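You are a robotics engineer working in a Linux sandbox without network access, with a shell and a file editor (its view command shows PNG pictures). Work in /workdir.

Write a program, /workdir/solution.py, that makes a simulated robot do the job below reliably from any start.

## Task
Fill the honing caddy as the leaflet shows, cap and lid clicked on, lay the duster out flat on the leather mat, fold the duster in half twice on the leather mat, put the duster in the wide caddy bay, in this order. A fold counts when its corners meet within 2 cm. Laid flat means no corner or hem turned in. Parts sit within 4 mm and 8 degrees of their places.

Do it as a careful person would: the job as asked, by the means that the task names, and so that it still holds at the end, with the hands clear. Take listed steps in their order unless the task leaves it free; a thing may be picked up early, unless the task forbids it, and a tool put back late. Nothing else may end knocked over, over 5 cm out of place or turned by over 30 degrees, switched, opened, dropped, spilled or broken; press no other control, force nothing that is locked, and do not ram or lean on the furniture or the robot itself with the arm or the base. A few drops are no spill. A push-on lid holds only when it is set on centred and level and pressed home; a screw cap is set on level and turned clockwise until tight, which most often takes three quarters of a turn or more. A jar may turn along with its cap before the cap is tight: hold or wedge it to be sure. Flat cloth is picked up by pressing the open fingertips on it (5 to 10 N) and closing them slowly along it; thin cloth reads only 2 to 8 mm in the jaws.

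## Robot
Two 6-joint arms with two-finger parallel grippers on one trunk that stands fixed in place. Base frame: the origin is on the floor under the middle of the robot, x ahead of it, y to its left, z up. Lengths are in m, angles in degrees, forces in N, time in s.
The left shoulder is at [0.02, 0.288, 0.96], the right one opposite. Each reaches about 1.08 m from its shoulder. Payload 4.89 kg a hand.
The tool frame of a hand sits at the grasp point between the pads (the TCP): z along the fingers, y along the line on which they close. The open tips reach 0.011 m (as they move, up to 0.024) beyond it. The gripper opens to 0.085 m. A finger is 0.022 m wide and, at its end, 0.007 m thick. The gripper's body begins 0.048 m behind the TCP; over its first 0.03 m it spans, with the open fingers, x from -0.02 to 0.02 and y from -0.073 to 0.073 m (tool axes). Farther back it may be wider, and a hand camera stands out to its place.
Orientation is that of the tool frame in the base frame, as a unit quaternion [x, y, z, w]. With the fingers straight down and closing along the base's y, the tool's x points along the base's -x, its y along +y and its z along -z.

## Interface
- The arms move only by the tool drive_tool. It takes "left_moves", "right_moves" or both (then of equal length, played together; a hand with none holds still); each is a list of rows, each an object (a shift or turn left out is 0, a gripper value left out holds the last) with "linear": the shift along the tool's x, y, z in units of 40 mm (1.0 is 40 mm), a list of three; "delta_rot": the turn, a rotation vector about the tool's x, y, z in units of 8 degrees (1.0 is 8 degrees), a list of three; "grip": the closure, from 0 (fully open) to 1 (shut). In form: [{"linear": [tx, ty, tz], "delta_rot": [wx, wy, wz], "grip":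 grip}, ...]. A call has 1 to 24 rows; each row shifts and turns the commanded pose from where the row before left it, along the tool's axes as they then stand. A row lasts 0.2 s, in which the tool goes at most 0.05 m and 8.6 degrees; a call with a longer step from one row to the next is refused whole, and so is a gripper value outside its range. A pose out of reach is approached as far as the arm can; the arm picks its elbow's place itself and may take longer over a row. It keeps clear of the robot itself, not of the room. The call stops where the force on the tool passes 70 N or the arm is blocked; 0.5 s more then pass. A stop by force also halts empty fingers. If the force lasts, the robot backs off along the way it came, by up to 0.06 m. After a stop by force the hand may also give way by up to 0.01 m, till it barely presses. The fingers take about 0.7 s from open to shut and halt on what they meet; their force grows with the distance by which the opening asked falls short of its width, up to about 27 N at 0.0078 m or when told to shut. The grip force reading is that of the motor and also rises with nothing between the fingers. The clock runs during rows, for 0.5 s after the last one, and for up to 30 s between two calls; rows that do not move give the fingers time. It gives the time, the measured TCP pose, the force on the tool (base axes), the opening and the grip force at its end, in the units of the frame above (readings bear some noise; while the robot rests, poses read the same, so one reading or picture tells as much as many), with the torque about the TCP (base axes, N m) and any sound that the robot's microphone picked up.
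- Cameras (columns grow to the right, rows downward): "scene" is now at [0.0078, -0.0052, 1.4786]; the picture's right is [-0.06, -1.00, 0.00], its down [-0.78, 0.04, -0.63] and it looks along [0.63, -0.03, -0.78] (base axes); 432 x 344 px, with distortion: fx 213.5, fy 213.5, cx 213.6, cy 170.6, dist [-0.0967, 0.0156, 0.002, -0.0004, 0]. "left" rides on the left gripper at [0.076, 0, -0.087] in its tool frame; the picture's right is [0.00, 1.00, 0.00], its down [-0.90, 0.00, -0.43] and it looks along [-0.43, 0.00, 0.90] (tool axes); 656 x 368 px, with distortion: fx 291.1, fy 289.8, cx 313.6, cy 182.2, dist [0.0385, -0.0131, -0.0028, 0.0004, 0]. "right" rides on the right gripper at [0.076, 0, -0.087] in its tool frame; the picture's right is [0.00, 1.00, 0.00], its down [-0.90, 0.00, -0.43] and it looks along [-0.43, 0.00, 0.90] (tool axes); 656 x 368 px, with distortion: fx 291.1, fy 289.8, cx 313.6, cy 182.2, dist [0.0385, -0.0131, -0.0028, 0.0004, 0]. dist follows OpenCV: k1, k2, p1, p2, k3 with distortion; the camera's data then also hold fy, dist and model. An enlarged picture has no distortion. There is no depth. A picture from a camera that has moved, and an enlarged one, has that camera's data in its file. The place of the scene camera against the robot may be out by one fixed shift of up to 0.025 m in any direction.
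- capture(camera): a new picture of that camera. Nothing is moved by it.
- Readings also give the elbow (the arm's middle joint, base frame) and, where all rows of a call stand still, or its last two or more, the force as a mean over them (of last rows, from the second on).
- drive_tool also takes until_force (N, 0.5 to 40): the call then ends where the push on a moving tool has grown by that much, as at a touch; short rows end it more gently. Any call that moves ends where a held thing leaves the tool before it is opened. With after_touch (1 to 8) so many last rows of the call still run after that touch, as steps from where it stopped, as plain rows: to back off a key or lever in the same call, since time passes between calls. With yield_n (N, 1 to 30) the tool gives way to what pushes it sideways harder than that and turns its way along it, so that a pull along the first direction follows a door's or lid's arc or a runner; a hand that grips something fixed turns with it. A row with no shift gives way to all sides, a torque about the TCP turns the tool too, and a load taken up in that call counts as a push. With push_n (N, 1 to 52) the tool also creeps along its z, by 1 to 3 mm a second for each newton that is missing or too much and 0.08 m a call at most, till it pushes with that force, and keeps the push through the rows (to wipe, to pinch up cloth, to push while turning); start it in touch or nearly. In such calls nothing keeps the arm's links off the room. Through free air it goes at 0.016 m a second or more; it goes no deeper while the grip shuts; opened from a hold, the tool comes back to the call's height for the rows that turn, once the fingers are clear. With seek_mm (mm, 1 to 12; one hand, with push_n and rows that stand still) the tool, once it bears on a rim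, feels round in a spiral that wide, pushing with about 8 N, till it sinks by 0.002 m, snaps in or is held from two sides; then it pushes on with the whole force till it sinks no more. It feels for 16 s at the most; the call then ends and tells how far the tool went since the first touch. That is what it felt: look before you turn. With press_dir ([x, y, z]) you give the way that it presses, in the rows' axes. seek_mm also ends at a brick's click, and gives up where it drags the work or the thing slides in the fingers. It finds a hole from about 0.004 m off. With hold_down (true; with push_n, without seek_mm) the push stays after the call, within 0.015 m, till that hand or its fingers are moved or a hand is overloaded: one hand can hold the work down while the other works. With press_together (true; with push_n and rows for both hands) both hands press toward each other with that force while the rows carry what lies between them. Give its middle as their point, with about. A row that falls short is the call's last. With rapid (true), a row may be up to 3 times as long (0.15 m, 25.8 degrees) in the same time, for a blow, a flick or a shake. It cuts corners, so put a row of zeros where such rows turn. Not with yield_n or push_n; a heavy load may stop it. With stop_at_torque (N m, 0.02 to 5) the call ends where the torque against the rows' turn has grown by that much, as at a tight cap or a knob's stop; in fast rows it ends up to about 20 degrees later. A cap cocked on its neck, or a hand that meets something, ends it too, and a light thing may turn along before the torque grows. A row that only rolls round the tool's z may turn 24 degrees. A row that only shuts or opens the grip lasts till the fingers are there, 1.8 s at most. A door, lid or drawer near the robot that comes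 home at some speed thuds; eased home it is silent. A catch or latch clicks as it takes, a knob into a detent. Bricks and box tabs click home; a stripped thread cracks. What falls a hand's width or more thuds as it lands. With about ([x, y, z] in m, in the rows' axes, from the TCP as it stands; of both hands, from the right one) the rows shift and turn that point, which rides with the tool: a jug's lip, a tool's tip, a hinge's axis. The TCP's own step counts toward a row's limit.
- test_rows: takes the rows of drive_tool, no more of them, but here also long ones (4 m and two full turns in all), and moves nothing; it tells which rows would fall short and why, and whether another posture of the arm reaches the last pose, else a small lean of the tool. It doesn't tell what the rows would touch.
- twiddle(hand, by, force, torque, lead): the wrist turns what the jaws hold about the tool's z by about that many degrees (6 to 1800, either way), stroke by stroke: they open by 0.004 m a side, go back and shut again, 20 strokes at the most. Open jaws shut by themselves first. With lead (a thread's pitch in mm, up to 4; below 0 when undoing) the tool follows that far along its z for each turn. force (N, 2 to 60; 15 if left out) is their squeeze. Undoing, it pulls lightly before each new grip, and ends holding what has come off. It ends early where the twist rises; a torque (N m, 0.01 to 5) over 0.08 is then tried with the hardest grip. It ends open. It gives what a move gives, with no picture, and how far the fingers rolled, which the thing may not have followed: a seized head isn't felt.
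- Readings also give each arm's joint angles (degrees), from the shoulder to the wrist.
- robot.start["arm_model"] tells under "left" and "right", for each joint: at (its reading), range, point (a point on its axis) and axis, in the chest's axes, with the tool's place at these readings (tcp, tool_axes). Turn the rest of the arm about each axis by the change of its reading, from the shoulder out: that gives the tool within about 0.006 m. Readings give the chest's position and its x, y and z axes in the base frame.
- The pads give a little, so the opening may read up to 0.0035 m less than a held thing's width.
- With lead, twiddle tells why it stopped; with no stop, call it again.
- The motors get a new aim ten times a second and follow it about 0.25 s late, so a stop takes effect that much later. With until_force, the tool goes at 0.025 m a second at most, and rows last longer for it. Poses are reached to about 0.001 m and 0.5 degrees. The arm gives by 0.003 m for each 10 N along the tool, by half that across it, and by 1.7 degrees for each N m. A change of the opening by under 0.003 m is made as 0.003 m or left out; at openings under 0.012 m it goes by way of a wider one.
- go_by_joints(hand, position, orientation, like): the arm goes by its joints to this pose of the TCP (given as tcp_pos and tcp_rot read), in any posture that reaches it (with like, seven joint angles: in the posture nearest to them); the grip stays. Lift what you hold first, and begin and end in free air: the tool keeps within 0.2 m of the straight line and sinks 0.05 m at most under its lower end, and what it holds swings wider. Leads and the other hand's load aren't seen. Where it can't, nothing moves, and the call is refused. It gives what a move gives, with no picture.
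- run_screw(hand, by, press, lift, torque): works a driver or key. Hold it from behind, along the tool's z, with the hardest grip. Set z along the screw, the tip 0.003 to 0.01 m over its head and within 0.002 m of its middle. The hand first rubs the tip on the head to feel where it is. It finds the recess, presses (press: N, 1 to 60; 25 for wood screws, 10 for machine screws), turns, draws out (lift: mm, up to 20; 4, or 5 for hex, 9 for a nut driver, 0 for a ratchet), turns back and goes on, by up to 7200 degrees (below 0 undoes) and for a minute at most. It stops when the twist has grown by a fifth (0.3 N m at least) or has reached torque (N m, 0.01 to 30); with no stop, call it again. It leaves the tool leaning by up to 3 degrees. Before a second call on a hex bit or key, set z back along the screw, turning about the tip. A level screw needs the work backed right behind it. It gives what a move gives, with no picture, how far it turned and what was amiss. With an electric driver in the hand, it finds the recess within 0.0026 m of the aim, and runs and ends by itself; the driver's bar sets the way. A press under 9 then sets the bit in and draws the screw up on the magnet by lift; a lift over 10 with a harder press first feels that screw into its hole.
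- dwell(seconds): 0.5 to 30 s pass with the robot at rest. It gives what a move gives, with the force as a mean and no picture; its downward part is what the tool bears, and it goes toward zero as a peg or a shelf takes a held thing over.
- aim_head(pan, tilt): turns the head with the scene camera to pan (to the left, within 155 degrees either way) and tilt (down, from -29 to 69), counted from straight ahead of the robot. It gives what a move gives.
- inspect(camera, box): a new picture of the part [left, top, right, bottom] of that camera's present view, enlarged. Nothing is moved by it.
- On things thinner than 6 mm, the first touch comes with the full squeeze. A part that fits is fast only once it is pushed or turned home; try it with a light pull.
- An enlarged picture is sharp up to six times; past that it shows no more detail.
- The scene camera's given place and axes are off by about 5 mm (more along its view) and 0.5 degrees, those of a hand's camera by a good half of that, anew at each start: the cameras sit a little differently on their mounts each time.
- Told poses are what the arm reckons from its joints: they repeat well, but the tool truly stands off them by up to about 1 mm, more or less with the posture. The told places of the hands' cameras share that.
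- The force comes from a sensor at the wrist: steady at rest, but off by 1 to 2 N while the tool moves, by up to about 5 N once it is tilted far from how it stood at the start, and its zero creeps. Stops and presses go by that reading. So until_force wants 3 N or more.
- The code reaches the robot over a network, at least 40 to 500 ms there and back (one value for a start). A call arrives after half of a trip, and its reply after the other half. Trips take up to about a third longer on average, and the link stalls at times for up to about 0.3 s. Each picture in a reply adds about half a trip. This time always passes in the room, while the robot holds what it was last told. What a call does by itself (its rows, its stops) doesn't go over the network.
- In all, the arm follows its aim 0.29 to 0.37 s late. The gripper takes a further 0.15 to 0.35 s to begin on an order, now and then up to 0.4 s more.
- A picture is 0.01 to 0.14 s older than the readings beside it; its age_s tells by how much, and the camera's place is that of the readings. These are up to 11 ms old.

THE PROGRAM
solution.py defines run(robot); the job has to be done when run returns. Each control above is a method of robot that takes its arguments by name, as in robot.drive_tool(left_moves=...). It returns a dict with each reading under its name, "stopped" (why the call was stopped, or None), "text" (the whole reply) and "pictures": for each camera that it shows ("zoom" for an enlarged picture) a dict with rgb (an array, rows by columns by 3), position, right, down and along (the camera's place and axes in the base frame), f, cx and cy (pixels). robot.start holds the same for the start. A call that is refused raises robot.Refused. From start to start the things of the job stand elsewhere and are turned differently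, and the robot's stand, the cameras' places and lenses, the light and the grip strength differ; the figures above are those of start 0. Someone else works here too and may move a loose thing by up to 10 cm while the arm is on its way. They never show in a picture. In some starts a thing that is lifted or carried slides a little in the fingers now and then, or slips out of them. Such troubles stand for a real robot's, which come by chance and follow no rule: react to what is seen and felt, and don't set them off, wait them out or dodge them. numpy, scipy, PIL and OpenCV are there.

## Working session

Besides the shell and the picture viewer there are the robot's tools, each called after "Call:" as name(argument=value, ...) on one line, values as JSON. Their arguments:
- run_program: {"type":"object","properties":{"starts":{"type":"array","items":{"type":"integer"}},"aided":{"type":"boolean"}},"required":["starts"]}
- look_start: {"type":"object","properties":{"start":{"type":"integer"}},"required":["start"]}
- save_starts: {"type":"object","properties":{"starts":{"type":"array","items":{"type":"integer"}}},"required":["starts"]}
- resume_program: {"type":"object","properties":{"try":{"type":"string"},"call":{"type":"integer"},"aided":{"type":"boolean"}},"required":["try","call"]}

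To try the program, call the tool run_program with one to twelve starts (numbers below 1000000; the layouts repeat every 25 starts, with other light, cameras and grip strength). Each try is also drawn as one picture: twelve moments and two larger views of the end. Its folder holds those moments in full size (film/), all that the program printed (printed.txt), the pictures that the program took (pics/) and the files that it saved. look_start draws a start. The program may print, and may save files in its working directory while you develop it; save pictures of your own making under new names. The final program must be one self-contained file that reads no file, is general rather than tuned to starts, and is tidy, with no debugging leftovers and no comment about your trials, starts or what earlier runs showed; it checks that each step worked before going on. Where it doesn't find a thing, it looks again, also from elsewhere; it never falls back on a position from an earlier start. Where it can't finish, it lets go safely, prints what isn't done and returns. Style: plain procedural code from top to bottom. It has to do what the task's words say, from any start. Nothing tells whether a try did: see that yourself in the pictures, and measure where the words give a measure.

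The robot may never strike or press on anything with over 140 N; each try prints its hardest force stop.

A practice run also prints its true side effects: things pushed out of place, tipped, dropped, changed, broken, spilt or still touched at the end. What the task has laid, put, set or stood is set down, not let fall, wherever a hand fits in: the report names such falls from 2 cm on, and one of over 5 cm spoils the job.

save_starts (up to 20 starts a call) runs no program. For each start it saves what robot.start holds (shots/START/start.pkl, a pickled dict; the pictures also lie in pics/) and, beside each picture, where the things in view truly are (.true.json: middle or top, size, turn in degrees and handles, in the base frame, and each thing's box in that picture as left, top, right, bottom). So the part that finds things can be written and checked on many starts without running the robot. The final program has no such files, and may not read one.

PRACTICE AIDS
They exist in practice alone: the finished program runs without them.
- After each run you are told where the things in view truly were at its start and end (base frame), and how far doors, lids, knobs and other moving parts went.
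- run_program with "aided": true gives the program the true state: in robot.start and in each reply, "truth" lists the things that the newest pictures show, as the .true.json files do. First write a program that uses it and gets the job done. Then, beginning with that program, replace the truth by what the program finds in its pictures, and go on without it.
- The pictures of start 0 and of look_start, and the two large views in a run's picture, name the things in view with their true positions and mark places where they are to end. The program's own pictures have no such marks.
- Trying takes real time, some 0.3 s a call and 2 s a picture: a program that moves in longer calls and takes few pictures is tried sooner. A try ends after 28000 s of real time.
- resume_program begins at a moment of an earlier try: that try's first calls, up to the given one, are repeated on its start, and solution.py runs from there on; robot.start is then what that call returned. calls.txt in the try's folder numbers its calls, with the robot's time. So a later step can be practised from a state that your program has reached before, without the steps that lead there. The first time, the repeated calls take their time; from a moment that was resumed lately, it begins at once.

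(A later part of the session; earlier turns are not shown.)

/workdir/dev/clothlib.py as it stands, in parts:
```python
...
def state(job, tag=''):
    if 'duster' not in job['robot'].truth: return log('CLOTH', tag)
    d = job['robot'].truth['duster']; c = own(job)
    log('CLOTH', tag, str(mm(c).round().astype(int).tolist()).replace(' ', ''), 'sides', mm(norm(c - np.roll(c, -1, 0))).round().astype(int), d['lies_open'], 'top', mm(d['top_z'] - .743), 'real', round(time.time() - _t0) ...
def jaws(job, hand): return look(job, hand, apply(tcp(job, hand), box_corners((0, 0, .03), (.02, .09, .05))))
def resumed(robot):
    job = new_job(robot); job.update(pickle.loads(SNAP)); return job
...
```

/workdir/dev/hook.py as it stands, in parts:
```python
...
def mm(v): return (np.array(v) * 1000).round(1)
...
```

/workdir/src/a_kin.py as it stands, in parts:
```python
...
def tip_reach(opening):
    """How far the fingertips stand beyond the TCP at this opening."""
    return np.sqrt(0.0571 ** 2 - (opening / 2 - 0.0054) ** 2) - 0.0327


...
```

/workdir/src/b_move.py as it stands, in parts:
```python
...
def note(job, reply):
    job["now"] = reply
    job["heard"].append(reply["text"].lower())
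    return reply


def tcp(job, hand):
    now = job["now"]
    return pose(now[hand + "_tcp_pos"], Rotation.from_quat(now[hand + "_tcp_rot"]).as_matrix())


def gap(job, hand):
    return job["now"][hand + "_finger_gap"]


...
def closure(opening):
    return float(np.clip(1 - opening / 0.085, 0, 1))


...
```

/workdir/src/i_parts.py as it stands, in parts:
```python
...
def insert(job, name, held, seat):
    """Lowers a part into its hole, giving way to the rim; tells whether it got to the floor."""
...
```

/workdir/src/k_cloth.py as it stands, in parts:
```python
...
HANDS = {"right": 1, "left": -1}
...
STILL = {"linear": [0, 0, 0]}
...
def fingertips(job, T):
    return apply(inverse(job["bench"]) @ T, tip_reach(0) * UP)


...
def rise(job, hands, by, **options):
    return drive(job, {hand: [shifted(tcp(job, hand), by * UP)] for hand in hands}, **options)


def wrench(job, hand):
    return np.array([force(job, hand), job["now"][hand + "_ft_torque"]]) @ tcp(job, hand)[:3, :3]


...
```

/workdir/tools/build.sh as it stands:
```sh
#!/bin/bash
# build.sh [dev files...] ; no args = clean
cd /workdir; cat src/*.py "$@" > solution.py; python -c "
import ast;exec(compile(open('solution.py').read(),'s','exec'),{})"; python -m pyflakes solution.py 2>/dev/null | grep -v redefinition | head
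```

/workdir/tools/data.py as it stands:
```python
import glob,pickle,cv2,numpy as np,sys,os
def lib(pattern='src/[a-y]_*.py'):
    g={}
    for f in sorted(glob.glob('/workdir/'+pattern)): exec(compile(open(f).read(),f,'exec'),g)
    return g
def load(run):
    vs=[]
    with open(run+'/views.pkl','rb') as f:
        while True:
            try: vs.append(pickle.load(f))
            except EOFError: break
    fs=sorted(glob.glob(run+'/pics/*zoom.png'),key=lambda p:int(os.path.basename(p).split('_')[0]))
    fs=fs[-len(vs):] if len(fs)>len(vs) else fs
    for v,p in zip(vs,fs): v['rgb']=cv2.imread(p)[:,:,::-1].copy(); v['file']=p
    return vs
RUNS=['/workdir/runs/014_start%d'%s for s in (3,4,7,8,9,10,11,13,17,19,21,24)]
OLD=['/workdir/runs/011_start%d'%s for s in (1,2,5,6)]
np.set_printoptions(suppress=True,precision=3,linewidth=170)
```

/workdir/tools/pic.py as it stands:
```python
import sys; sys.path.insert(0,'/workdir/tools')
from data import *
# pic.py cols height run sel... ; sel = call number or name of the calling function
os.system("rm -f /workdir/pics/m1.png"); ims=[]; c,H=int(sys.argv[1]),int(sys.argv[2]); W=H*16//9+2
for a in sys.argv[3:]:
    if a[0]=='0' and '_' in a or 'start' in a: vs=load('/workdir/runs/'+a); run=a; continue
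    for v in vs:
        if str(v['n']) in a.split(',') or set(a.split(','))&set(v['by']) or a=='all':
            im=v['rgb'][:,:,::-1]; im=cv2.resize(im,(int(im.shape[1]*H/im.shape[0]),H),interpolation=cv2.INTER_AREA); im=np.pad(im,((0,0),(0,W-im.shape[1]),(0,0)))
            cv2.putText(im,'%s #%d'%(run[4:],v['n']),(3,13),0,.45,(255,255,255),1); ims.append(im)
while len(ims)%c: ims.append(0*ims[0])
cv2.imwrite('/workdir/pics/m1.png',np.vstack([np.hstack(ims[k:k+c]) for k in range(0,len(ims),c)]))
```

Call:
run_program(starts=[0,2,3,5,6,8,10,11], aided=true)

```text
start 0: the program ran to its end; ended at 306 s after 150 calls; force stops 0; side effects: none; picture: runs/025_start0/film.png
truly, at the start (base frame, m): honing caddy middle [0.845, -0.231, 0.755], turned -42.0 degrees; coarse bench stone middle [0.736, -0.326, 0.761], turned -47.0 degrees; coarse slip stone middle [0.796, -0.433, 0.746], turned 0.0 degrees; medium bench stone middle [0.613, -0.2, 0.761], turned -38.0 degrees; medium slip stone middle [0.698, -0.377, 0.746], turned -135.0 degrees; fine bench stone middle [0.939, -0.603, 0.761], turned -161.0 degrees; fine slip stone middle [0.623, -0.312, 0.746], turned -135.0 degrees; brass wire brush middle [0.87, -0.542, 0.746], turned -129.0 degrees; honing oil bottle middle [1.028, -0.412, 0.79], turned 98.0 degrees; polishing paste pot middle [1.102, -0.459, 0.764], turned 71.0 degrees; nozzle cap middle [0.577, -0.114, 0.754], turned -62.0 degrees; paste pot lid middle [0.487, -0.163, 0.746], turned 53.0 degrees; duster middle [0.421, -0.048, 0.754], its own corners [[0.529, -0.089, 0.749], [0.482, -0.117, 0.744], [0.306, -0.001, 0.741], [0.477, 0.046, 0.741]], 41% lying open; leather mat top [0.651, 0.092, 0.743], turned -45.0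 degrees; wide caddy bay top [0.79, -0.182, 0.748], turned -42.0 degrees
truly, at the end (base frame, m): honing caddy middle [0.845, -0.231, 0.755], turned -42.0 degrees; coarse bench stone middle [0.736, -0.326, 0.761], turned -47.0 degrees; medium bench stone middle [0.613, -0.2, 0.761], turned -38.0 degrees; medium slip stone middle [0.698, -0.377, 0.746], turned -135.0 degrees; fine slip stone middle [0.623, -0.312, 0.746], turned -135.0 degrees; honing oil bottle middle [1.028, -0.412, 0.79], turned 98.0 degrees; nozzle cap middle [0.577, -0.114, 0.754], turned -62.0 degrees; paste pot lid middle [0.487, -0.163, 0.746], turned 53.0 degrees; duster middle [0.64, 0.095, 0.747], its own corners [[0.615, -0.037, 0.744], [0.501, 0.061, 0.762], [0.645, 0.251, 0.747], [0.759, 0.151, 0.744]], 68% lying open; leather mat top [0.651, 0.092, 0.743], turned -45.0 degrees; wide caddy bay top [0.79, -0.182, 0.748], turned -42.0 degrees
calls 150 real 1046 cpu 20

start 2: the program ran to its end; ended at 299 s after 151 calls; force stops 0; side effects: none; picture: runs/025_start2/film.png
truly, at the start (base frame, m): honing caddy middle [0.893, -0.218, 0.755], turned 134.0 degrees; coarse bench stone middle [0.785, -0.323, 0.761], turned -52.0 degrees; coarse slip stone middle [0.838, -0.469, 0.746], turned 0.0 degrees; medium bench stone middle [0.552, -0.223, 0.761], turned -42.0 degrees; medium slip stone middle [0.759, -0.384, 0.746], turned 0.0 degrees; fine bench stone middle [0.711, -0.392, 0.761], turned -48.0 degrees; fine slip stone middle [0.647, -0.116, 0.746], turned 45.0 degrees; brass wire brush middle [0.976, -0.434, 0.746], turned -125.0 degrees; honing oil bottle middle [1.073, -0.441, 0.79], turned 107.0 degrees; polishing paste pot middle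 [1.023, -0.535, 0.764], turned -127.0 degrees; nozzle cap middle [0.58, -0.086, 0.754], turned 7.0 degrees; paste pot lid middle [0.683, -0.234, 0.746], turned -64.0 degrees; duster middle [0.473, -0.036, 0.758], its own corners [[0.577, -0.062, 0.754], [0.516, -0.1, 0.75], [0.368, 0.012, 0.741], [0.538, 0.022, 0.741]], 35% lying open; leather mat top [0.686, 0.127, 0.743], turned -45.0 degrees; wide caddy bay top [0.944, -0.271, 0.748], turned 134.0 degrees
truly, at the end (base frame, m): honing caddy middle [0.893, -0.218, 0.755], turned 134.0 degrees; coarse bench stone middle [0.785, -0.323, 0.761], turned -52.0 degrees; medium bench stone middle [0.552, -0.223, 0.761], turned -42.0 degrees; fine slip stone middle [0.647, -0.116, 0.746], turned 45.0 degrees; nozzle cap middle [0.58, -0.086, 0.754], turned 7.0 degrees; paste pot lid middle [0.683, -0.234, 0.746], turned -64.0 degrees; duster middle [0.647, 0.117, 0.75], its own corners [[0.508, 0.13, 0.749], [0.618, 0.242, 0.759], [0.766, 0.156, 0.744], [0.682, 0.051, 0.744]], 53% lying open; leather mat top [0.686, 0.127, 0.743], turned -45.0 degrees; wide caddy bay top [0.944, -0.271, 0.748], turned 134.0 degrees
calls 151 real 1012 cpu 19

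start 3: the program ran to its end; ended at 332 s after 143 calls; force stops 0; side effects: none; picture: runs/025_start3/film.png
truly, at the start (base frame, m): honing caddy middle [0.903, -0.193, 0.755], turned -47.0 degrees; coarse bench stone middle [0.779, -0.276, 0.761], turned -46.0 degrees; coarse slip stone middle [0.856, -0.391, 0.746], turned 0.0 degrees; medium bench stone middle [0.69, -0.197, 0.761], turned -41.0 degrees; medium slip stone middle [0.752, -0.324, 0.746], turned -135.0 degrees; fine bench stone middle [0.873, -0.358, 0.761], turned -46.0 degrees; fine slip stone middle [0.663, -0.233, 0.746], turned 0.0 degrees; brass wire brush middle [0.96, -0.434, 0.746], turned -139.0 degrees; honing oil bottle middle [1.024, -0.451, 0.79], turned 156.0 degrees; polishing paste pot middle [1.1, -0.368, 0.764], turned -112.0 degrees; nozzle cap middle [0.669, -0.046, 0.754], turned -24.0 degrees; paste pot lid middle [0.584, -0.115, 0.746], turned -23.0 degrees; duster middle [0.492, 0.023, 0.754], its own corners [[0.6, -0.018, 0.749], [0.553, -0.046, 0.744], [0.377, 0.07, 0.741], [0.547, 0.117, 0.741]], 41% lying open; leather mat top [0.721, 0.163, 0.743], turned -45.0 degrees; wide caddy bay top [0.853, -0.139, 0.748], turned -47.0 degrees
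truly, at the end (base frame, m): honing caddy middle [0.903, -0.193, 0.755], turned -47.0 degrees; coarse bench stone middle [0.779, -0.276, 0.761], turned -46.0 degrees; coarse slip stone middle [0.856, -0.391, 0.746], turned 0.0 degrees; medium bench stone middle [0.69, -0.197, 0.761], turned -41.0 degrees; medium slip stone middle [0.752, -0.324, 0.746], turned -135.0 degrees; fine bench stone middle [0.873, -0.358, 0.761], turned -46.0 degrees; fine slip stone middle [0.663, -0.233, 0.746], turned 0.0 degrees; brass wire brush middle [0.96, -0.434, 0.746], turned -139.0 degrees; honing oil bottle middle [1.024, -0.451, 0.79], turned 156.0 degrees; nozzle cap middle [0.669, -0.046, 0.754], turned -24.0 degrees; paste pot lid middle [0.584, -0.115, 0.746], turned -23.0 degrees; duster middle [0.698, 0.166, 0.75], its own corners [[0.86, 0.143, 0.744], [0.682, 0.063, 0.76], [0.557, 0.179, 0.744], [0.708, 0.282, 0.745]], 68% lying open; leather mat top [0.721, 0.163, 0.743], turned -45.0 degrees; wide caddy bay top [0.853, -0.139, 0.748], turned -47.0 degrees
calls 143 real 997 cpu 21

start 5: the program ran to its end; ended at 315 s after 147 calls; force stops 0; side effects: none; picture: runs/025_start5/film.png
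truly, at the start (base frame, m): honing caddy middle [0.891, -0.177, 0.755], turned -45.0 degrees; coarse bench stone middle [0.6, -0.198, 0.761], turned -45.0 degrees; coarse slip stone middle [0.853, -0.433, 0.746], turned -135.0 degrees; medium bench stone middle [0.735, -0.227, 0.761], turned -35.0 degrees; medium slip stone middle [0.747, -0.297, 0.746], turned -135.0 degrees; fine bench stone middle [0.855, -0.341, 0.761], turned 148.0 degrees; fine slip stone middle [0.667, -0.216, 0.746], turned 0.0 degrees; brass wire brush middle [0.987, -0.439, 0.746], turned -137.0 degrees; honing oil bottle middle [1.122, -0.276, 0.79], turned 79.0 degrees; polishing paste pot middle [1.053, -0.34, 0.764], turned 85.0 degrees; nozzle cap middle [0.64, -0.042, 0.754], turned 143.0 degrees; paste pot lid middle [0.579, -0.082, 0.746], turned 148.0 degrees; duster middle [0.474, 0.017, 0.757], its own corners [[0.582, -0.002, 0.752], [0.532, -0.042, 0.741], [0.353, 0.046, 0.741], [0.514, 0.104, 0.741]], 35% lying open; leather mat top [0.721, 0.162, 0.743], turned -45.0 degrees; wide caddy bay top [0.839, -0.125, 0.748], turned -45.0 degrees
truly, at the end (base frame, m): honing caddy middle [0.891, -0.177, 0.755], turned -45.0 degrees; coarse bench stone middle [0.6, -0.198, 0.761], turned -45.0 degrees; medium bench stone middle [0.735, -0.227, 0.761], turned -35.0 degrees; medium slip stone middle [0.747, -0.297, 0.746], turned -135.0 degrees; fine bench stone middle [0.855, -0.341, 0.761], turned 148.0 degrees; fine slip stone middle [0.667, -0.216, 0.746], turned 0.0 degrees; brass wire brush middle [0.987, -0.439, 0.746], turned -137.0 degrees; honing oil bottle middle [1.122, -0.276, 0.79], turned 79.0 degrees; polishing paste pot middle [1.053, -0.34, 0.764], turned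 85.0 degrees; nozzle cap middle [0.64, -0.042, 0.754], turned 143.0 degrees; paste pot lid middle [0.579, -0.082, 0.746], turned 148.0 degrees; duster middle [0.724, 0.159, 0.748], its own corners [[0.702, 0.005, 0.758], [0.649, 0.083, 0.744], [0.754, 0.278, 0.744], [0.875, 0.179, 0.746]], 66% lying open; leather mat top [0.721, 0.162, 0.743], turned -45.0 degrees; wide caddy bay top [0.839, -0.125, 0.748], turned -45.0 degrees
calls 147 real 985 cpu 18

start 6: the program ran to its end; ended at 337 s after 146 calls; force stops 0; side effects: none; picture: runs/025_start6/film.png
truly, at the start (base frame, m): honing caddy middle [0.94, -0.265, 0.755], turned -42.0 degrees; coarse bench stone middle [0.849, -0.389, 0.761], turned -62.0 degrees; coarse slip stone middle [0.885, -0.526, 0.746], turned 0.0 degrees; medium bench stone middle [0.744, -0.276, 0.761], turned -53.0 degrees; medium slip stone middle [0.777, -0.383, 0.746], turned 0.0 degrees; fine bench stone middle [0.935, -0.498, 0.761], turned -47.0 degrees; fine slip stone middle [0.701, -0.308, 0.746], turned 0.0 degrees; brass wire brush middle [0.988, -0.559, 0.746], turned -131.0 degrees; honing oil bottle middle [1.109, -0.476, 0.79], turned -30.0 degrees; polishing paste pot middle [1.034, -0.594, 0.764], turned 10.0 degrees; nozzle cap middle [0.637, -0.275, 0.754], turned 168.0 degrees; paste pot lid middle [0.649, -0.204, 0.746], turned -51.0 degrees; duster middle [0.521, -0.1, 0.753], its own corners [[0.63, -0.142, 0.75], [0.582, -0.17, 0.741], [0.42, -0.059, 0.741], [0.558, 0.022, 0.741]], 46% lying open; leather mat top [0.757, 0.057, 0.743], turned -45.0 degrees; wide caddy bay top [0.885, -0.216, 0.748], turned -42.0 degrees
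truly, at the end (base frame, m): honing caddy middle [0.94, -0.265, 0.755], turned -42.0 degrees; coarse bench stone middle [0.849, -0.389, 0.761], turned -62.0 degrees; medium bench stone middle [0.744, -0.276, 0.761], turned -53.0 degrees; medium slip stone middle [0.777, -0.383, 0.746], turned 0.0 degrees; fine bench stone middle [0.935, -0.498, 0.761], turned -47.0 degrees; fine slip stone middle [0.701, -0.308, 0.746], turned 0.0 degrees; brass wire brush middle [0.988, -0.559, 0.746], turned -131.0 degrees; honing oil bottle middle [1.109, -0.476, 0.79], turned -30.0 degrees; nozzle cap middle [0.637, -0.275, 0.754], turned 168.0 degrees; paste pot lid middle [0.649, -0.204, 0.746], turned -51.0 degrees; duster middle [0.756, 0.041, 0.748], its own corners [[0.724, -0.119, 0.746], [0.63, 0.041, 0.744], [0.814, 0.158, 0.748], [0.914, 0.038, 0.746]], 73% lying open; leather mat top [0.757, 0.057, 0.743], turned -45.0 degrees; wide caddy bay top [0.885, -0.216, 0.748], turned -42.0 degrees
calls 146 real 1046 cpu 20

start 8: the program ran to its end; ended at 350 s after 150 calls; force stops 0; side effects: none; picture: runs/025_start8/film.png
truly, at the start (base frame, m): honing caddy middle [0.818, -0.24, 0.755], turned -45.0 degrees; coarse bench stone middle [0.735, -0.384, 0.761], turned -43.0 degrees; coarse slip stone middle [0.831, -0.477, 0.746], turned 0.0 degrees; medium bench stone middle [0.576, -0.134, 0.761], turned -111.0 degrees; medium slip stone middle [0.701, -0.432, 0.746], turned 45.0 degrees; fine bench stone middle [0.784, -0.54, 0.761], turned -48.0 degrees; fine slip stone middle [0.625, -0.262, 0.746], turned 0.0 degrees; brass wire brush middle [0.948, -0.444, 0.746], turned -134.0 degrees; honing oil bottle middle [1.019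, -0.524, 0.79], turned 46.0 degrees; polishing paste pot middle [1.086, -0.441, 0.764], turned -119.0 degrees; nozzle cap middle [0.675, -0.309, 0.754], turned -111.0 degrees; paste pot lid middle [0.535, -0.237, 0.746], turned 152.0 degrees; duster middle [0.387, -0.039, 0.754], its own corners [[0.498, -0.07, 0.752], [0.438, -0.119, 0.741], [0.253, -0.055, 0.729], [0.415, 0.081, 0.741]], 45% lying open; leather mat top [0.651, 0.092, 0.743], turned -45.0 degrees; wide caddy bay top [0.766, -0.188, 0.748], turned -45.0 degrees
truly, at the end (base frame, m): honing caddy middle [0.818, -0.24, 0.755], turned -45.0 degrees; medium bench stone middle [0.576, -0.134, 0.761], turned -111.0 degrees; fine slip stone middle [0.625, -0.262, 0.746], turned 0.0 degrees; brass wire brush middle [0.948, -0.444, 0.746], turned -134.0 degrees; nozzle cap middle [0.675, -0.309, 0.754], turned -111.0 degrees; paste pot lid middle [0.535, -0.237, 0.746], turned 152.0 degrees; duster middle [0.65, 0.104, 0.748], its own corners [[0.794, 0.17, 0.749], [0.672, -0.039, 0.761], [0.484, 0.088, 0.746], [0.72, 0.137, 0.745]], 66% lying open; leather mat top [0.651, 0.092, 0.743], turned -45.0 degrees; wide caddy bay top [0.766, -0.188, 0.748], turned -45.0 degrees
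calls 150 real 1049 cpu 21

start 10: the program ran to its end; ended at 310 s after 145 calls; force stops 0; side effects: none; picture: runs/025_start10/film.png
truly, at the start (base frame, m): honing caddy middle [0.912, -0.152, 0.755], turned -48.0 degrees; coarse bench stone middle [0.754, -0.349, 0.761], turned 136.0 degrees; coarse slip stone middle [0.862, -0.406, 0.746], turned 0.0 degrees; medium bench stone middle [0.694, -0.152, 0.761], turned -38.0 degrees; medium slip stone middle [0.746, -0.277, 0.746], turned -135.0 degrees; fine bench stone middle [0.85, -0.306, 0.761], turned -54.0 degrees; fine slip stone middle [0.648, -0.177, 0.746], turned -135.0 degrees; brass wire brush middle [0.972, -0.424, 0.746], turned -128.0 degrees; honing oil bottle middle [1.111, -0.344, 0.79], turned -124.0 degrees; polishing paste pot middle [0.997, -0.515, 0.764], turned -168.0 degrees; nozzle cap middle [0.691, -0.227, 0.754], turned 119.0 degrees; paste pot lid middle [0.605, -0.086, 0.746], turned 0.0 degrees; duster middle [0.47, 0.04, 0.755], its own corners [[0.567, -0.025, 0.754], [0.504, -0.042, 0.75], [0.339, 0.075, 0.741], [0.518, 0.16, 0.744]], 47% lying open; leather mat top [0.721, 0.162, 0.743], turned -45.0 degrees; wide caddy bay top [0.863, -0.097, 0.748], turned -48.0 degrees
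truly, at the end (base frame, m): honing caddy middle [0.912, -0.152, 0.755], turned -48.0 degrees; coarse bench stone middle [0.754, -0.349, 0.761], turned 136.0 degrees; coarse slip stone middle [0.862, -0.406, 0.746], turned 0.0 degrees; medium bench stone middle [0.694, -0.152, 0.761], turned -38.0 degrees; medium slip stone middle [0.746, -0.277, 0.746], turned -135.0 degrees; fine bench stone middle [0.85, -0.306, 0.761], turned -54.0 degrees; fine slip stone middle [0.648, -0.177, 0.746], turned -135.0 degrees; brass wire brush middle [0.972, -0.424, 0.746], turned -128.0 degrees; honing oil bottle middle [1.111, -0.344, 0.79], turned -124.0 degrees; polishing paste pot middle [0.997, -0.515, 0.764], turned -168.0 degrees; nozzle cap middle [0.691, -0.227, 0.754], turned 119.0 degrees; paste pot lid middle [0.605, -0.086, 0.746], turned 0.0 degrees; duster middle [0.722, 0.178, 0.75], its own corners [[0.569, 0.183, 0.744], [0.74, 0.296, 0.761], [0.818, 0.169, 0.744], [0.703, 0.061, 0.744]], 55% lying open; leather mat top [0.721, 0.162, 0.743], turned -45.0 degrees; wide caddy bay top [0.863, -0.097, 0.748], turned -48.0 degrees
calls 145 real 991 cpu 19

start 11: the program ran to its end; ended at 197 s after 90 calls; force stops 0; side effects: none; picture: runs/025_start11/film.png
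truly, at the start (base frame, m): honing caddy middle [0.821, -0.231, 0.755], turned -49.0 degrees; coarse bench stone middle [0.493, -0.235, 0.761], turned -40.0 degrees; coarse slip stone middle [0.815, -0.481, 0.746], turned -135.0 degrees; medium bench stone middle [0.658, -0.284, 0.761], turned -31.0 degrees; medium slip stone middle [0.701, -0.416, 0.746], turned -135.0 degrees; fine bench stone middle [0.748, -0.381, 0.761], turned -60.0 degrees; fine slip stone middle [0.608, -0.299, 0.746], turned 0.0 degrees; brass wire brush middle [0.898, -0.546, 0.746], turned -152.0 degrees; honing oil bottle middle [0.984, -0.411, 0.79], turned 106.0 degrees; polishing paste pot middle [1.078, -0.456, 0.764], turned 125.0 degrees; nozzle cap middle [0.617, -0.135, 0.754], turned -137.0 degrees; paste pot lid middle [0.533, -0.185, 0.746], turned 18.0 degrees; duster middle [0.415, -0.044, 0.756], its own corners [[0.51, -0.093, 0.754], [0.453, -0.107, 0.746], [0.275, -0.004, 0.742], [0.494, 0.047, 0.744]], 44% lying open; leather mat top [0.651, 0.092, 0.743], turned -45.0 degrees; wide caddy bay top [0.772, -0.176, 0.748], turned -49.0 degrees
truly, at the end (base frame, m): honing caddy middle [0.821, -0.231, 0.755], turned -49.0 degrees; coarse bench stone middle [0.493, -0.235, 0.761], turned -40.0 degrees; coarse slip stone middle [0.815, -0.481, 0.746], turned -135.0 degrees; medium bench stone middle [0.658, -0.284, 0.761], turned -31.0 degrees; medium slip stone middle [0.701, -0.416, 0.746], turned -135.0 degrees; fine bench stone middle [0.748, -0.381, 0.761], turned -60.0 degrees; fine slip stone middle [0.608, -0.299, 0.746], turned 0.0 degrees; brass wire brush middle [0.898, -0.546, 0.746], turned -152.0 degrees; honing oil bottle middle [0.984, -0.411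, 0.79], turned 106.0 degrees; nozzle cap middle [0.617, -0.135, 0.754], turned -137.0 degrees; paste pot lid middle [0.533, -0.185, 0.746], turned 18.0 degrees; duster middle [0.671, 0.087, 0.747], its own corners [[0.535, 0.035, 0.744], [0.733, 0.17, 0.744], [0.825, 0.121, 0.753], [0.672, -0.067, 0.754]], 70% lying open; leather mat top [0.651, 0.092, 0.743], turned -45.0 degrees; wide caddy bay top [0.772, -0.176, 0.748], turned -49.0 degrees
calls 90 real 457 cpu 20
```

```bash
cd /workdir; N=1,7 python tools/seq.py 0.6 025_start{0,2,3,5,6,8,10,11}; grep -E 'CLOTH|PINCH|PLAN|!!' runs/025_start11/log.txt | grep -v touch$ | cut -c1-220
```

```text
#21  CLOTH area 0.43 [ 95 141 220 172] [[32,-228,14],[2,-278,6],[-197,-331,2],[-78,-140,4]] sides [ 59 206 225 141] 0.44 top 52.0 real 61
#21  PLAN ('+1', 0.15, {'left': [-137.0, -324.0, 0.0], 'right': [-58.0, -196.0, -5.0]})
#28   . 57.6 {'push_n': 8} l13 [322.7 -42.1 762.7] F[-0.2  0.   0.1] g55.1 r13 [475.3  -9.2 765.5] F[ 0.3 -0.3  1.7] g45.5 !! stopped in row 4 (left hand): the held thing left the tool
#30   PINCH 2.0 l 11.3 r 2.0
#33   CLOTH hang [[4,-129,45],[-6,107,29],[16,126,167],[25,-120,170]] sides [237 141 246 127] 0.15 top 208.0 real 181
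#37   CLOTH down [[-113,-134,4],[-139,105,4],[30,126,4],[35,-118,4]] sides [241 170 244 149] 0.67 top 36.0 real 213
#46  CLOTH area 0.77 [177 190 242 234] [[-111,-135,4],[-136,107,4],[47,123,4],[44,-112,4]] sides [243 184 235 157] 0.73 top 15.0 real 243
#46  PLAN ('-1', 0.15, {'right': [-55.0, -115.0, 3.0], 'left': [-77.0, 102.0, 3.0]})
#54   . 121.6 {'push_n': 8} l13 [666.4 217.6 766.4] F[-0.1 -0.5  0.5] g44.7 r13 [528.4  50.8 766.9] F[-0.7 -0.6  3.7] g37.1 !! stopped in row 5 (left hand): the held thing left the tool
#56   PINCH 2.3 r 2.3 l 11.6
#59   CLOTH hang [[6,-130,160],[-4,113,146],[4,130,39],[16,-111,35]] sides [243 109 242 127] 0.13 top 201.0 real 332
#63   CLOTH down [[-32,-123,4],[10,115,4],[132,132,14],[142,-110,14]] sides [241 124 243 175] 0.67 top 31.0 real 371
#72  CLOTH area 0.73 [180 148 245 244] [[-40,-120,4],[5,116,4],[105,146,13],[129,-95,14]] sides [240 105 242 171] 0.7 top 25.0 real 412
#72  PLAN ('+1', 0.15, {'left': [47.0, 129.0, 3.0], 'right': [69.0, -86.0, 3.0]})
#73   !! travel failed left [772.  149.5 828.4]
#74   !! travel failed left [772.  149.5 828.4]
#74   PINCH 0.0 l 30.4 r 72.5
#78  CLOTH area 0.73 [180 149 245 244] [[-40,-120,4],[5,116,4],[105,146,13],[129,-95,14]] sides [240 105 242 171] 0.7 top 25.0 real 426
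#78  PLAN ('+1', 0.15, {'left': [47.0, 128.0, 3.0], 'right': [68.0, -86.0, 3.0]})
#79   !! travel failed left [771.8 149.6 828.4]
#80   !! travel failed left [771.8 149.6 828.4]
#80   PINCH 0.0 l 30.4 r 72.5
#84  CLOTH area 0.73 [182 148 243 245] [[-40,-120,4],[5,116,4],[105,146,13],[129,-95,14]] sides [240 105 242 171] 0.7 top 25.0 real 440
#84  PLAN ('+1', 0.15, {'left': [46.0, 129.0, 3.0], 'right': [67.0, -87.0, 3.0]})
#85   !! travel failed left [771.3 150.4 828.4]
#86   !! travel failed left [771.3 150.4 828.4]
#86   PINCH 0.0 l 30.4 r 72.5
#90  CLOTH area 0.73 [182 148 244 245] [[-40,-120,4],[5,116,4],[105,146,13],[129,-95,14]] sides [240 105 242 171] 0.7 top 25.0 real 457
```

View /workdir/pics/m1.png

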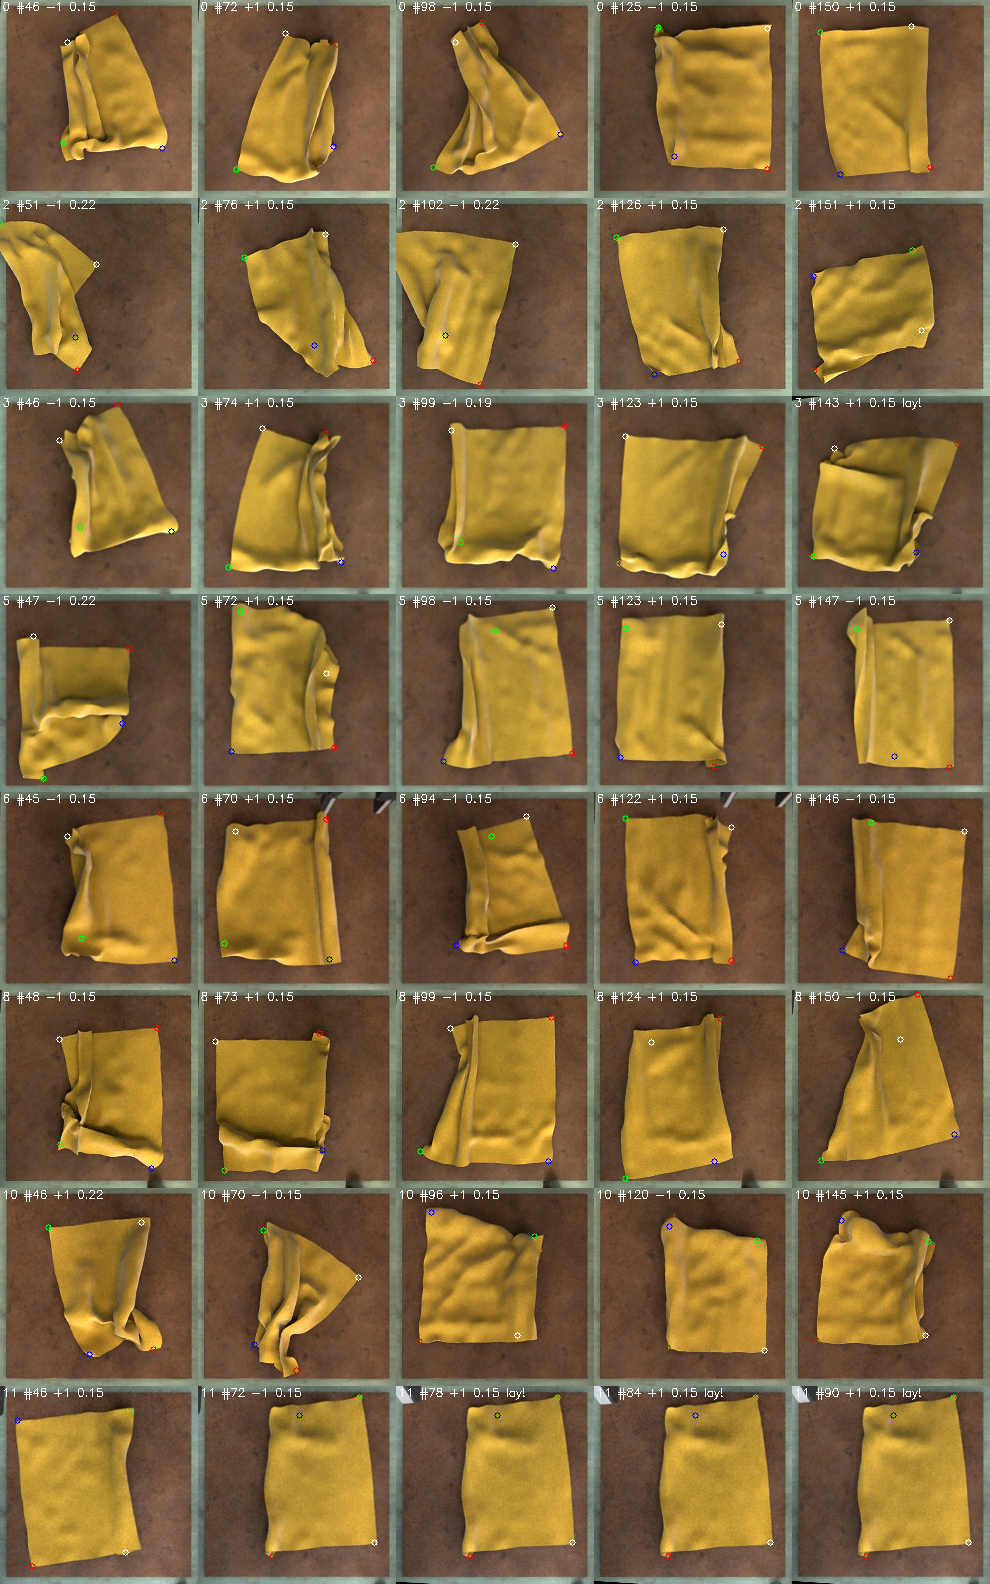

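```bash
cd /workdir; sed -n '/^#125/,/^#150/p' runs/025_start0/log.txt | cut -c1-230; sed -n '/^#122/,/^#146/p' runs/025_start6/log.txt | cut -c1-230; python tools/pic.py 3 260 025_start0 136,137,138,139,140,141 025_start6 132,133,134,135,136,137 025_start3 109,110,111,112,113,114
```

```text
#125  CLOTH area 0.76 [165 187 227 242] [[124,-118,4],[-30,-95,4],[-58,119,5],[124,118,17]] sides [156 216 182 236] 0.71 top 28.0 real 910
#125  PLAN ('+1', 0.15, {'left': [68.0, 111.0, 3.0], 'right': [66.0, -102.0, 3.0]})
#125  > lay
#126   . 257.6 {'rapid': True} r5 [624.4 -29.4 828.4] F[0.3 0.1 0.2] g72.5 
#127   . 261.3 {'rapid': True} l13 [777.1 123.1 827. ] F[ 0.5 -1.4  0.3] g72.0 
#128   . 263.1 {} l5 [775.8 120.4 773.2] F[ 0.2 -1.  -0.3] g72.0 r5 [624.9 -28.3 773.2] F[0.  0.2 0.8] g72.5 
#129   . 264.9 {'until_force': 5} r5 [624.4 -28.1 759.5] F[0.2 0.3 1.6] g72.5 !! stopped in row 5 (right hand): touch
#130   . 266.8 {'until_force': 5} l5 [775.9 120.4 760.2] F[-0.5 -0.5  1.4] g72.5 !! stopped in row 5 (left hand): touch
#131   . 268.4 {'push_n': 8} l4 [776.1 120.2 759.7] F[-1.3 -0.5  7.7] g73.3 r4 [624.5 -28.1 759.2] F[-1.3 -1.4  7.2] g73.3 
#132   . 270.1 {'push_n': 8} l4 [776.2 120.1 759.7] F[-1.6 -0.4  7.6] g73.3 r4 [624.6 -28.2 759. ] F[-2.  -1.6  9.1] g73.3 
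#133   . 278.1 {'push_n': 8} l13 [775.5 120.7 768.2] F[-2.1  0.4  9.5] g2.1 r13 [625.2 -27.3 767.8] F[1.  1.1 9. ] g2.1 
#134   . 279.6 {} l4 [775.5 120.7 771.6] F[ 0.9 -0.8 -0.5] g2.1 r4 [624.3 -28.3 771. ] F[-0.1  0.3 -0.5] g2.1 
#134   PINCH 2.1 l 2.1 r 2.1
#135   . 282.2 {} l9 [709.2 172.4 947.7] F[ 1.9 -0.7 -1. ] g2.1 r9 [566.6  29.8 948.1] F[ 1.3 -1.9  0.8] g2.1 
#136   . 284.5 {'until_force': 3} l6 [718.6 181.5 947.3] F[ 0.3 -1.6 -0.6] g2.1 r6 [558.3  20.5 948.2] F[ 2.1 -0.6  1.3] g2.1 !! stopped in row 6 (left hand): touch
#137   CLOTH hang [[18,-127,172],[-8,-114,47],[0,114,43],[30,119,180]] sides [128 229 140 246] 0.18 top 208.0 real 989
#138   . 290.2 {} l24 [734.5 166.8 779.1] F[ 1.6  1.1 10.1] g2.1 r24 [575.4   7.2 774.2] F[-0.4  0.6  0.1] g2.1 
#139   . 291.1 {} l1 [733.3 166.9 779.4] F[ 0.9  0.5 10. ] g2.1 r1 [575.2   7.2 774.4] F[-0.3  0.8  0.3] g2.1 
#141   CLOTH down [[33,-124,4],[-109,-120,21],[-122,117,6],[34,122,5]] sides [143 238 156 245] 0.65 top 41.0 real 1017
#142   . 293.1 {'until_force': 4} r5 [574.9   7.4 769.1] F[-0.4  0.5  1.7] g2.1 !! stopped in row 5 (right hand): touch
#143   . 294.2 {'until_force': 4} l5 [734.7 167.  780.1] F[ 0.4 -0.5  2.7] g2.1 !! stopped in row 3 (left hand): touch
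#144   . 297.0 {'push_n': 6} l10 [775.9 124.4 762.2] F[-1.4  1.   6.6] g67.2 r10 [617.6 -34.2 761.4] F[-3.2  1.8  4.9] g67.2 
#145   . 298.8 {} l5 [775.7 124.5 819.6] F[ 0.4 -1.  -0.5] g65.9 r5 [617.4 -34.7 819.1] F[ 0.3  0.4 -0.7] g66.4 
#145  < lay True 
#146  . 302.3 {'rapid': True} l13 [ 329.2  359.8 1027.5] F[ 0.9  0.  -0.2] g30.0 
#147  . 304.2 {'rapid': True} r6 [ 662.2   14.6 1077.3] F[-0.1  0.1  0. ] g85.3 
#149  . 306.0 {'rapid': True} r4 [ 598.   131.9 1078.1] F[-0.2 -0.7  0.2] g85.3 
#150  CLOTH area 0.72 [149 176 240 233] [[65,-114,4],[-85,-126,22],[-117,111,7],[34,120,4]] sides [151 239 152 237] 0.68 top 24.0 real 1046
#122  CLOTH area 0.68 [160 175 240 220] [[64,-116,5],[-96,-119,8],[-113,121,4],[64,106,4]] sides [160 241 178 222] 0.65 top 36.0 real 894
#122  PLAN ('-1', 0.15, {'right': [-37.0, -104.0, 3.0], 'left': [-52.0, 113.0, 3.0]})
#122  > lay
#123   . 287.2 {'rapid': True} r6 [657.9   8.3 828.8] F[-0.2 -0.7  0.4] g72.4 
#124   . 288.9 {'rapid': True} l3 [800.5 171.1 829.5] F[ 0.1 -0.2  0.2] g72.4 
#125   . 290.9 {} l5 [800.6 170.7 773.3] F[-0.1 -0.1  0.6] g72.4 r5 [657.5   7.3 773.5] F[ 0.  -0.5  0.4] g72.4 
#126   . 293.2 {'until_force': 5} r5 [657.8   7.5 760. ] F[-0.3 -1.3  1.6] g72.4 !! stopped in row 5 (right hand): touch
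#127   . 295.5 {'until_force': 5} l5 [800.9 170.6 759.4] F[-0.9  0.1  1.5] g72.8 !! stopped in row 5 (left hand): touch
#128   . 297.4 {'push_n': 8} l4 [800.9 170.5 759. ] F[-1.   0.2  7.6] g73.2 r4 [657.6   7.7 759.6] F[-1.5 -2.   7.1] g72.8 
#129   . 304.3 {'push_n': 8} l13 [800.8 171.2 768. ] F[-1.8  0.3  8. ] g2.5 r13 [658.1   8.4 768.5] F[ 0.  -0.4  7.5] g2.5 
#130   . 306.1 {} l4 [800.6 171.2 772.4] F[-0.5 -0.4 -0.1] g2.5 r4 [657.7   8.  773. ] F[ 0.1 -0.9 -0.9] g2.5 
#130   PINCH 2.5 r 2.5 l 2.5
#131   . 308.9 {} l9 [817.1 138.7 948.5] F[-0.2 -0.7  1.4] g2.5 r9 [672.7  -6.6 948. ] F[ 0.8 -0.5 -0.7] g2.5 
#132   . 311.1 {'until_force': 3} l6 [824.2 143.5 948.5] F[-1.2 -1.9  1.5] g2.5 r6 [667.3 -13.1 947.9] F[ 1.2  0.3 -0.3] g2.5 !! stopped in row 6 (left hand): touch
#133   CLOTH hang [[20,-131,47],[5,-118,158],[9,119,160],[13,110,43]] sides [113 237 117 241] 0.16 top 201.0 real 973
#134   . 317.6 {} l24 [831.1 135.  778.8] F[ 1.  -1.4  5.5] g2.5 r24 [676.3 -17.6 776.4] F[0.4 0.1 2.1] g2.5 
#135   . 318.7 {} l1 [831.3 135.1 778.8] F[ 0.8 -1.1  5.6] g2.5 r1 [676.5 -17.8 776.1] F[0.4 0.1 2. ] g2.5 
#137   CLOTH down [[123,-134,5],[-36,-114,4],[-20,117,3],[126,110,6]] sides [160 232 146 244] 0.65 top 36.0 real 1011
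#138   . 321.7 {'until_force': 4} r5 [676.5 -17.9 770. ] F[ 0.6 -0.2  2.1] g2.5 !! stopped in row 5 (right hand): touch
#139   . 323.3 {'until_force': 4} l5 [831.7 134.3 779. ] F[-0.2 -0.9  2.4] g2.5 !! stopped in row 3 (left hand): touch
#140   . 326.3 {'push_n': 6} l10 [789.4 177.3 760.4] F[0.1 0.  5.6] g67.3 r10 [635.1  24.3 761.3] F[ 2.3 -3.3  6.3] g66.9 
#141   . 328.4 {} l5 [789.3 177.4 816.6] F[-0.1 -0.1 -0.1] g66.3 r5 [634.4  23.8 818.5] F[-0.3 -0.5 -0.3] g65.5 
#141  < lay True 
#142  . 332.2 {'rapid': True} l13 [ 330.3  360.  1029.4] F[ 0.  -0.2  0.1] g29.6 
#143  . 334.5 {'rapid': True} r6 [ 733.3  -39.1 1073.3] F[-0.5 -0.9  0.2] g85.1 
#145  . 336.8 {'rapid': True} r4 [ 674.4   75.4 1075.3] F[ 0.1 -0.5 -0.6] g85.1 
#146  CLOTH area 0.77 [184 188 223 247] [[100,-146,6],[-80,-100,4],[-33,113,8],[123,100,6]] sides [186 218 156 246] 0.73 top 34.0 real 1046
```

View /workdir/pics/m1.png

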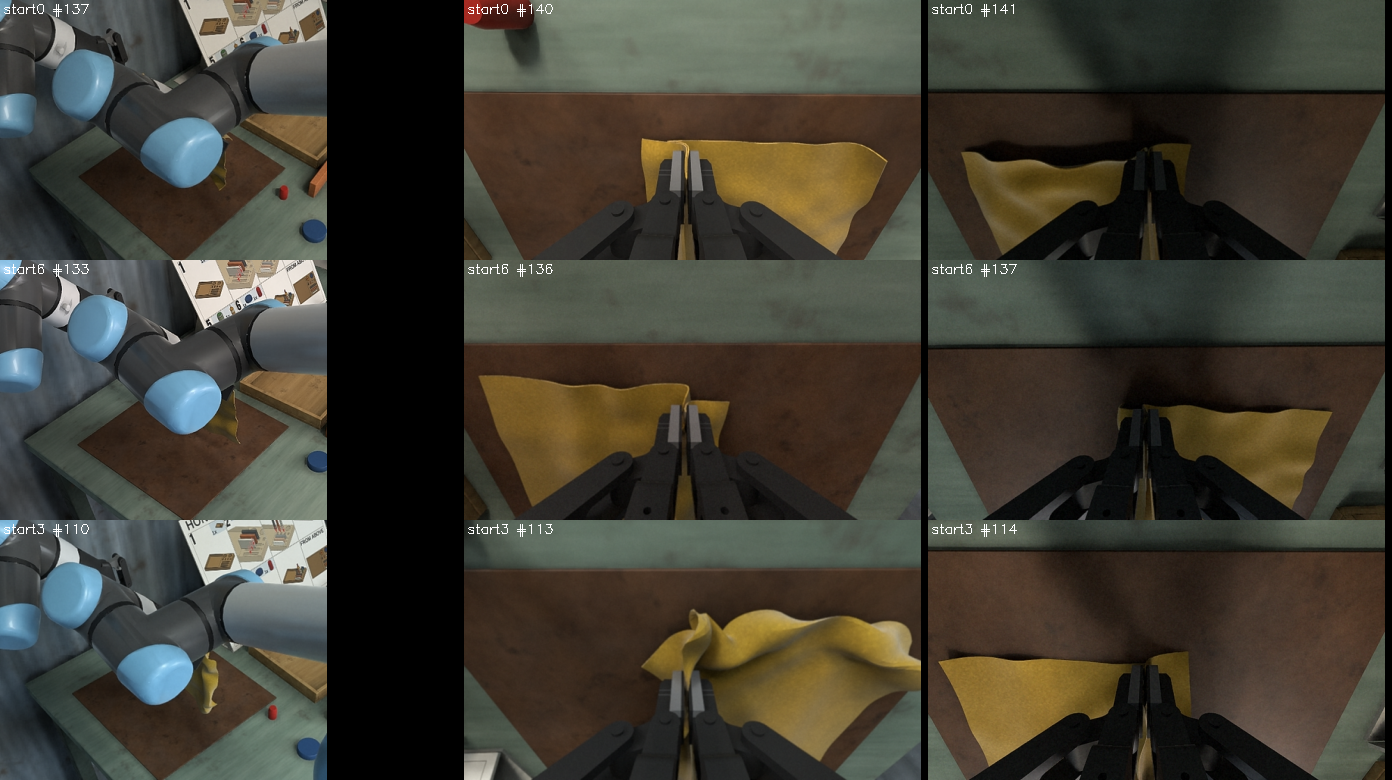

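```bash
cd /workdir; cat > tools/snap.py <<'EOF'
import sys; sys.path.insert(0,'/workdir/tools')
from data import *
# snap.py RUN CALL -> dev/snap.py
v=[v for v in load('/workdir/runs/'+sys.argv[1]) if v['n']<=int(sys.argv[2])][-1]
open('/workdir/dev/snap.py','w').write('\nSNAP = %r\n'%pickle.dumps(v['job'])); print(v['n'],list(v['job']))
EOF
python tools/snap.py 025_start0 137; ls -la dev/snap.py; sed -n '130,148p' runs/025_start0/calls.txt | cut -c1-150; cat src/z_run.py; sed -n '/^#26/,/^#31/p' runs/025_start11/log.txt | cut -c1-230; grep -n "def tip_reach" -A6 src/a_kin.py
```

```text
137 ['things', 'seated', 'heap', 'paint', 'mount error', 'head', 'bench', 'cloth near']
-rw-r--r-- 1 agent agent 17386 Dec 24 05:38 dev/snap.py
130 266.8 s drive_tool
131 268.4 s drive_tool
132 270.1 s drive_tool
133 278.1 s drive_tool
134 279.6 s drive_tool
135 282.2 s drive_tool
136 284.5 s drive_tool
137 284.6 s inspect
138 290.2 s drive_tool
139 291.1 s drive_tool
140 291.2 s inspect
141 291.4 s inspect
142 293.1 s drive_tool
143 294.2 s drive_tool
144 297.0 s drive_tool
145 298.8 s drive_tool
146 302.3 s drive_tool
147 304.2 s drive_tool
148 304.4 s inspect


# ---------------------------------------------------------------- the job

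def new_job(robot):
    return {"robot": robot, "now": robot.start, "things": {}, "seated": [], "heap": [], "paint": {}, "heard": [],
            "mount error": {camera: np.eye(4) for camera in ("left", "right", "scene")}}


def run(robot):
    job = new_job(robot)
    if not get_to_know(job):
        print("Not done: the caddy and the mat weren't found.")
    elif not fill_caddy(job):
        print("Not done:", ", ".join(name for name in SEATS if name not in job["seated"]))
#26   . 53.1 {'until_force': 5} l5 [322.6 -41.5 756.9] F[0.2 0.6 1.9] g72.5 !! stopped in row 5 (left hand): touch
#27   . 54.9 {'push_n': 8} l4 [322.9 -41.8 756.4] F[-0.9  1.4  8.3] g73.1 r4 [474.2  -8.  760.5] F[ 1.7 -0.3  6.6] g73.1 
#28   . 57.6 {'push_n': 8} l13 [322.7 -42.1 762.7] F[-0.2  0.   0.1] g55.1 r13 [475.3  -9.2 765.5] F[ 0.3 -0.3  1.7] g45.5 !! stopped in row 4 (left hand): the held thing left the tool
#29   . 64.0 {'push_n': 8} l10 [323.5 -42.6 765.6] F[-1.6 -0.9  8.3] g11.3 r10 [475.9  -8.6 767.9] F[ 1.  -0.3  8.1] g2.0 
#30   . 65.8 {} l4 [322.8 -42.2 770.5] F[ 0.3  0.  -0.4] g11.3 r4 [474.5  -8.2 771.5] F[ 0.8 -0.4 -2. ] g2.0 
#30   PINCH 2.0 l 11.3 r 2.0
#31   . 71.7 {} l24 [686.7 152.6 947.5] F[ 0.3 -1.1  1.2] g2.0 r24 [583.5  48.2 950.6] F[-2.4 -0.6  2.7] g2.0 
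133:def tip_reach(opening):
134-    """How far the fingertips stand beyond the TCP at this opening."""
135-    return np.sqrt(0.0571 ** 2 - (opening / 2 - 0.0054) ** 2) - 0.0327
136-
137-
138-@functools.lru_cache(maxsize=None)
139-def gripper_balls(opening):
```

```bash
cd /workdir; cat > dev/x1.py <<'EOF'
def experiment(robot):
    job = resumed(robot)
    rise(job, HANDS, 0.01, step=0.005, rest=2)
    free = {hand: wrench(job, hand) for hand in HANDS}
    def tell(tag):
        out = []
        for hand in HANDS:
            push, torque = wrench(job, hand) - free[hand]
            out.append('%s off %.0f push %s tip %s' % (hand[0], 1000 * (torque[0] + tip_reach(gap(job, hand)) * push[1]) / min(push[2], -1), push, mm(fingertips(job, tcp(job, hand)))))
            jaws(job, hand)
        state(job, tag + ' ' + ' '.join(out))
    rise(job, HANDS, -0.01, step=0.005, rest=1)
    for hand in HANDS:
        rise(job, [hand], -0.014, step=0.003, until_force=4)
    note(job, robot.drive_tool(left_moves=[STILL] * 4, right_moves=[STILL] * 4, push_n=8)); tell('press')
    for w in (.014, .025, .04, .055, .068):
        rows = [{'grip': closure(w - .006)}] * (w > .02) + [{'grip': closure(w)}, STILL, STILL]
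        note(job, robot.drive_tool(left_moves=rows, right_moves=rows, push_n=8)); tell('w%d' % (1000 * w))
    rise(job, HANDS, 0.06, step=0.015); tell('up')
EOF
tools/build.sh dev/hook.py dev/clothlib.py dev/snap.py dev/x1.py
```

```text
(no output)
```

Call:
resume_program(try="025_start0", call=141, aided=true)

```text
start 0: the program ran to its end; ended at 315 s after 29 calls; force stops 0; side effects: none; picture: runs/026_start0/film.png
truly, at the start (base frame, m): honing caddy middle [0.845, -0.231, 0.755], turned -42.0 degrees; coarse bench stone middle [0.736, -0.326, 0.761], turned -47.0 degrees; coarse slip stone middle [0.796, -0.433, 0.746], turned 0.0 degrees; medium bench stone middle [0.613, -0.2, 0.761], turned -38.0 degrees; medium slip stone middle [0.698, -0.377, 0.746], turned -135.0 degrees; fine bench stone middle [0.939, -0.603, 0.761], turned -161.0 degrees; fine slip stone middle [0.623, -0.312, 0.746], turned -135.0 degrees; brass wire brush middle [0.87, -0.542, 0.746], turned -129.0 degrees; honing oil bottle middle [1.028, -0.412, 0.79], turned 98.0 degrees; polishing paste pot middle [1.102, -0.459, 0.764], turned 71.0 degrees; nozzle cap middle [0.577, -0.114, 0.754], turned -62.0 degrees; paste pot lid middle [0.487, -0.163, 0.746], turned 53.0 degrees; duster middle [0.421, -0.048, 0.754], its own corners [[0.529, -0.089, 0.749], [0.482, -0.117, 0.744], [0.306, -0.001, 0.741], [0.477, 0.046, 0.741]], 41% lying open; leather mat top [0.651, 0.092, 0.743], turned -45.0 degrees; wide caddy bay top [0.79, -0.182, 0.748], turned -42.0 degrees
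truly, at the end (base frame, m): honing caddy middle [0.845, -0.231, 0.755], turned -42.0 degrees; coarse bench stone middle [0.736, -0.326, 0.761], turned -47.0 degrees; medium bench stone middle [0.613, -0.2, 0.761], turned -38.0 degrees; fine slip stone middle [0.623, -0.312, 0.746], turned -135.0 degrees; honing oil bottle middle [1.028, -0.412, 0.79], turned 98.0 degrees; polishing paste pot middle [1.102, -0.459, 0.764], turned 71.0 degrees; nozzle cap middle [0.577, -0.114, 0.754], turned -62.0 degrees; paste pot lid middle [0.487, -0.163, 0.746], turned 53.0 degrees; duster middle [0.627, 0.111, 0.75], its own corners [[0.609, -0.035, 0.744], [0.493, 0.081, 0.764], [0.64, 0.26, 0.745], [0.772, 0.132, 0.751]], 71% lying open; leather mat top [0.651, 0.092, 0.743], turned -45.0 degrees; wide caddy bay top [0.79, -0.182, 0.748], turned -42.0 degrees; honing caddy leaflet middle [1.039, -0.093, 0.873], turned -45.0 degrees
calls 25 real 1082 cpu 1
```

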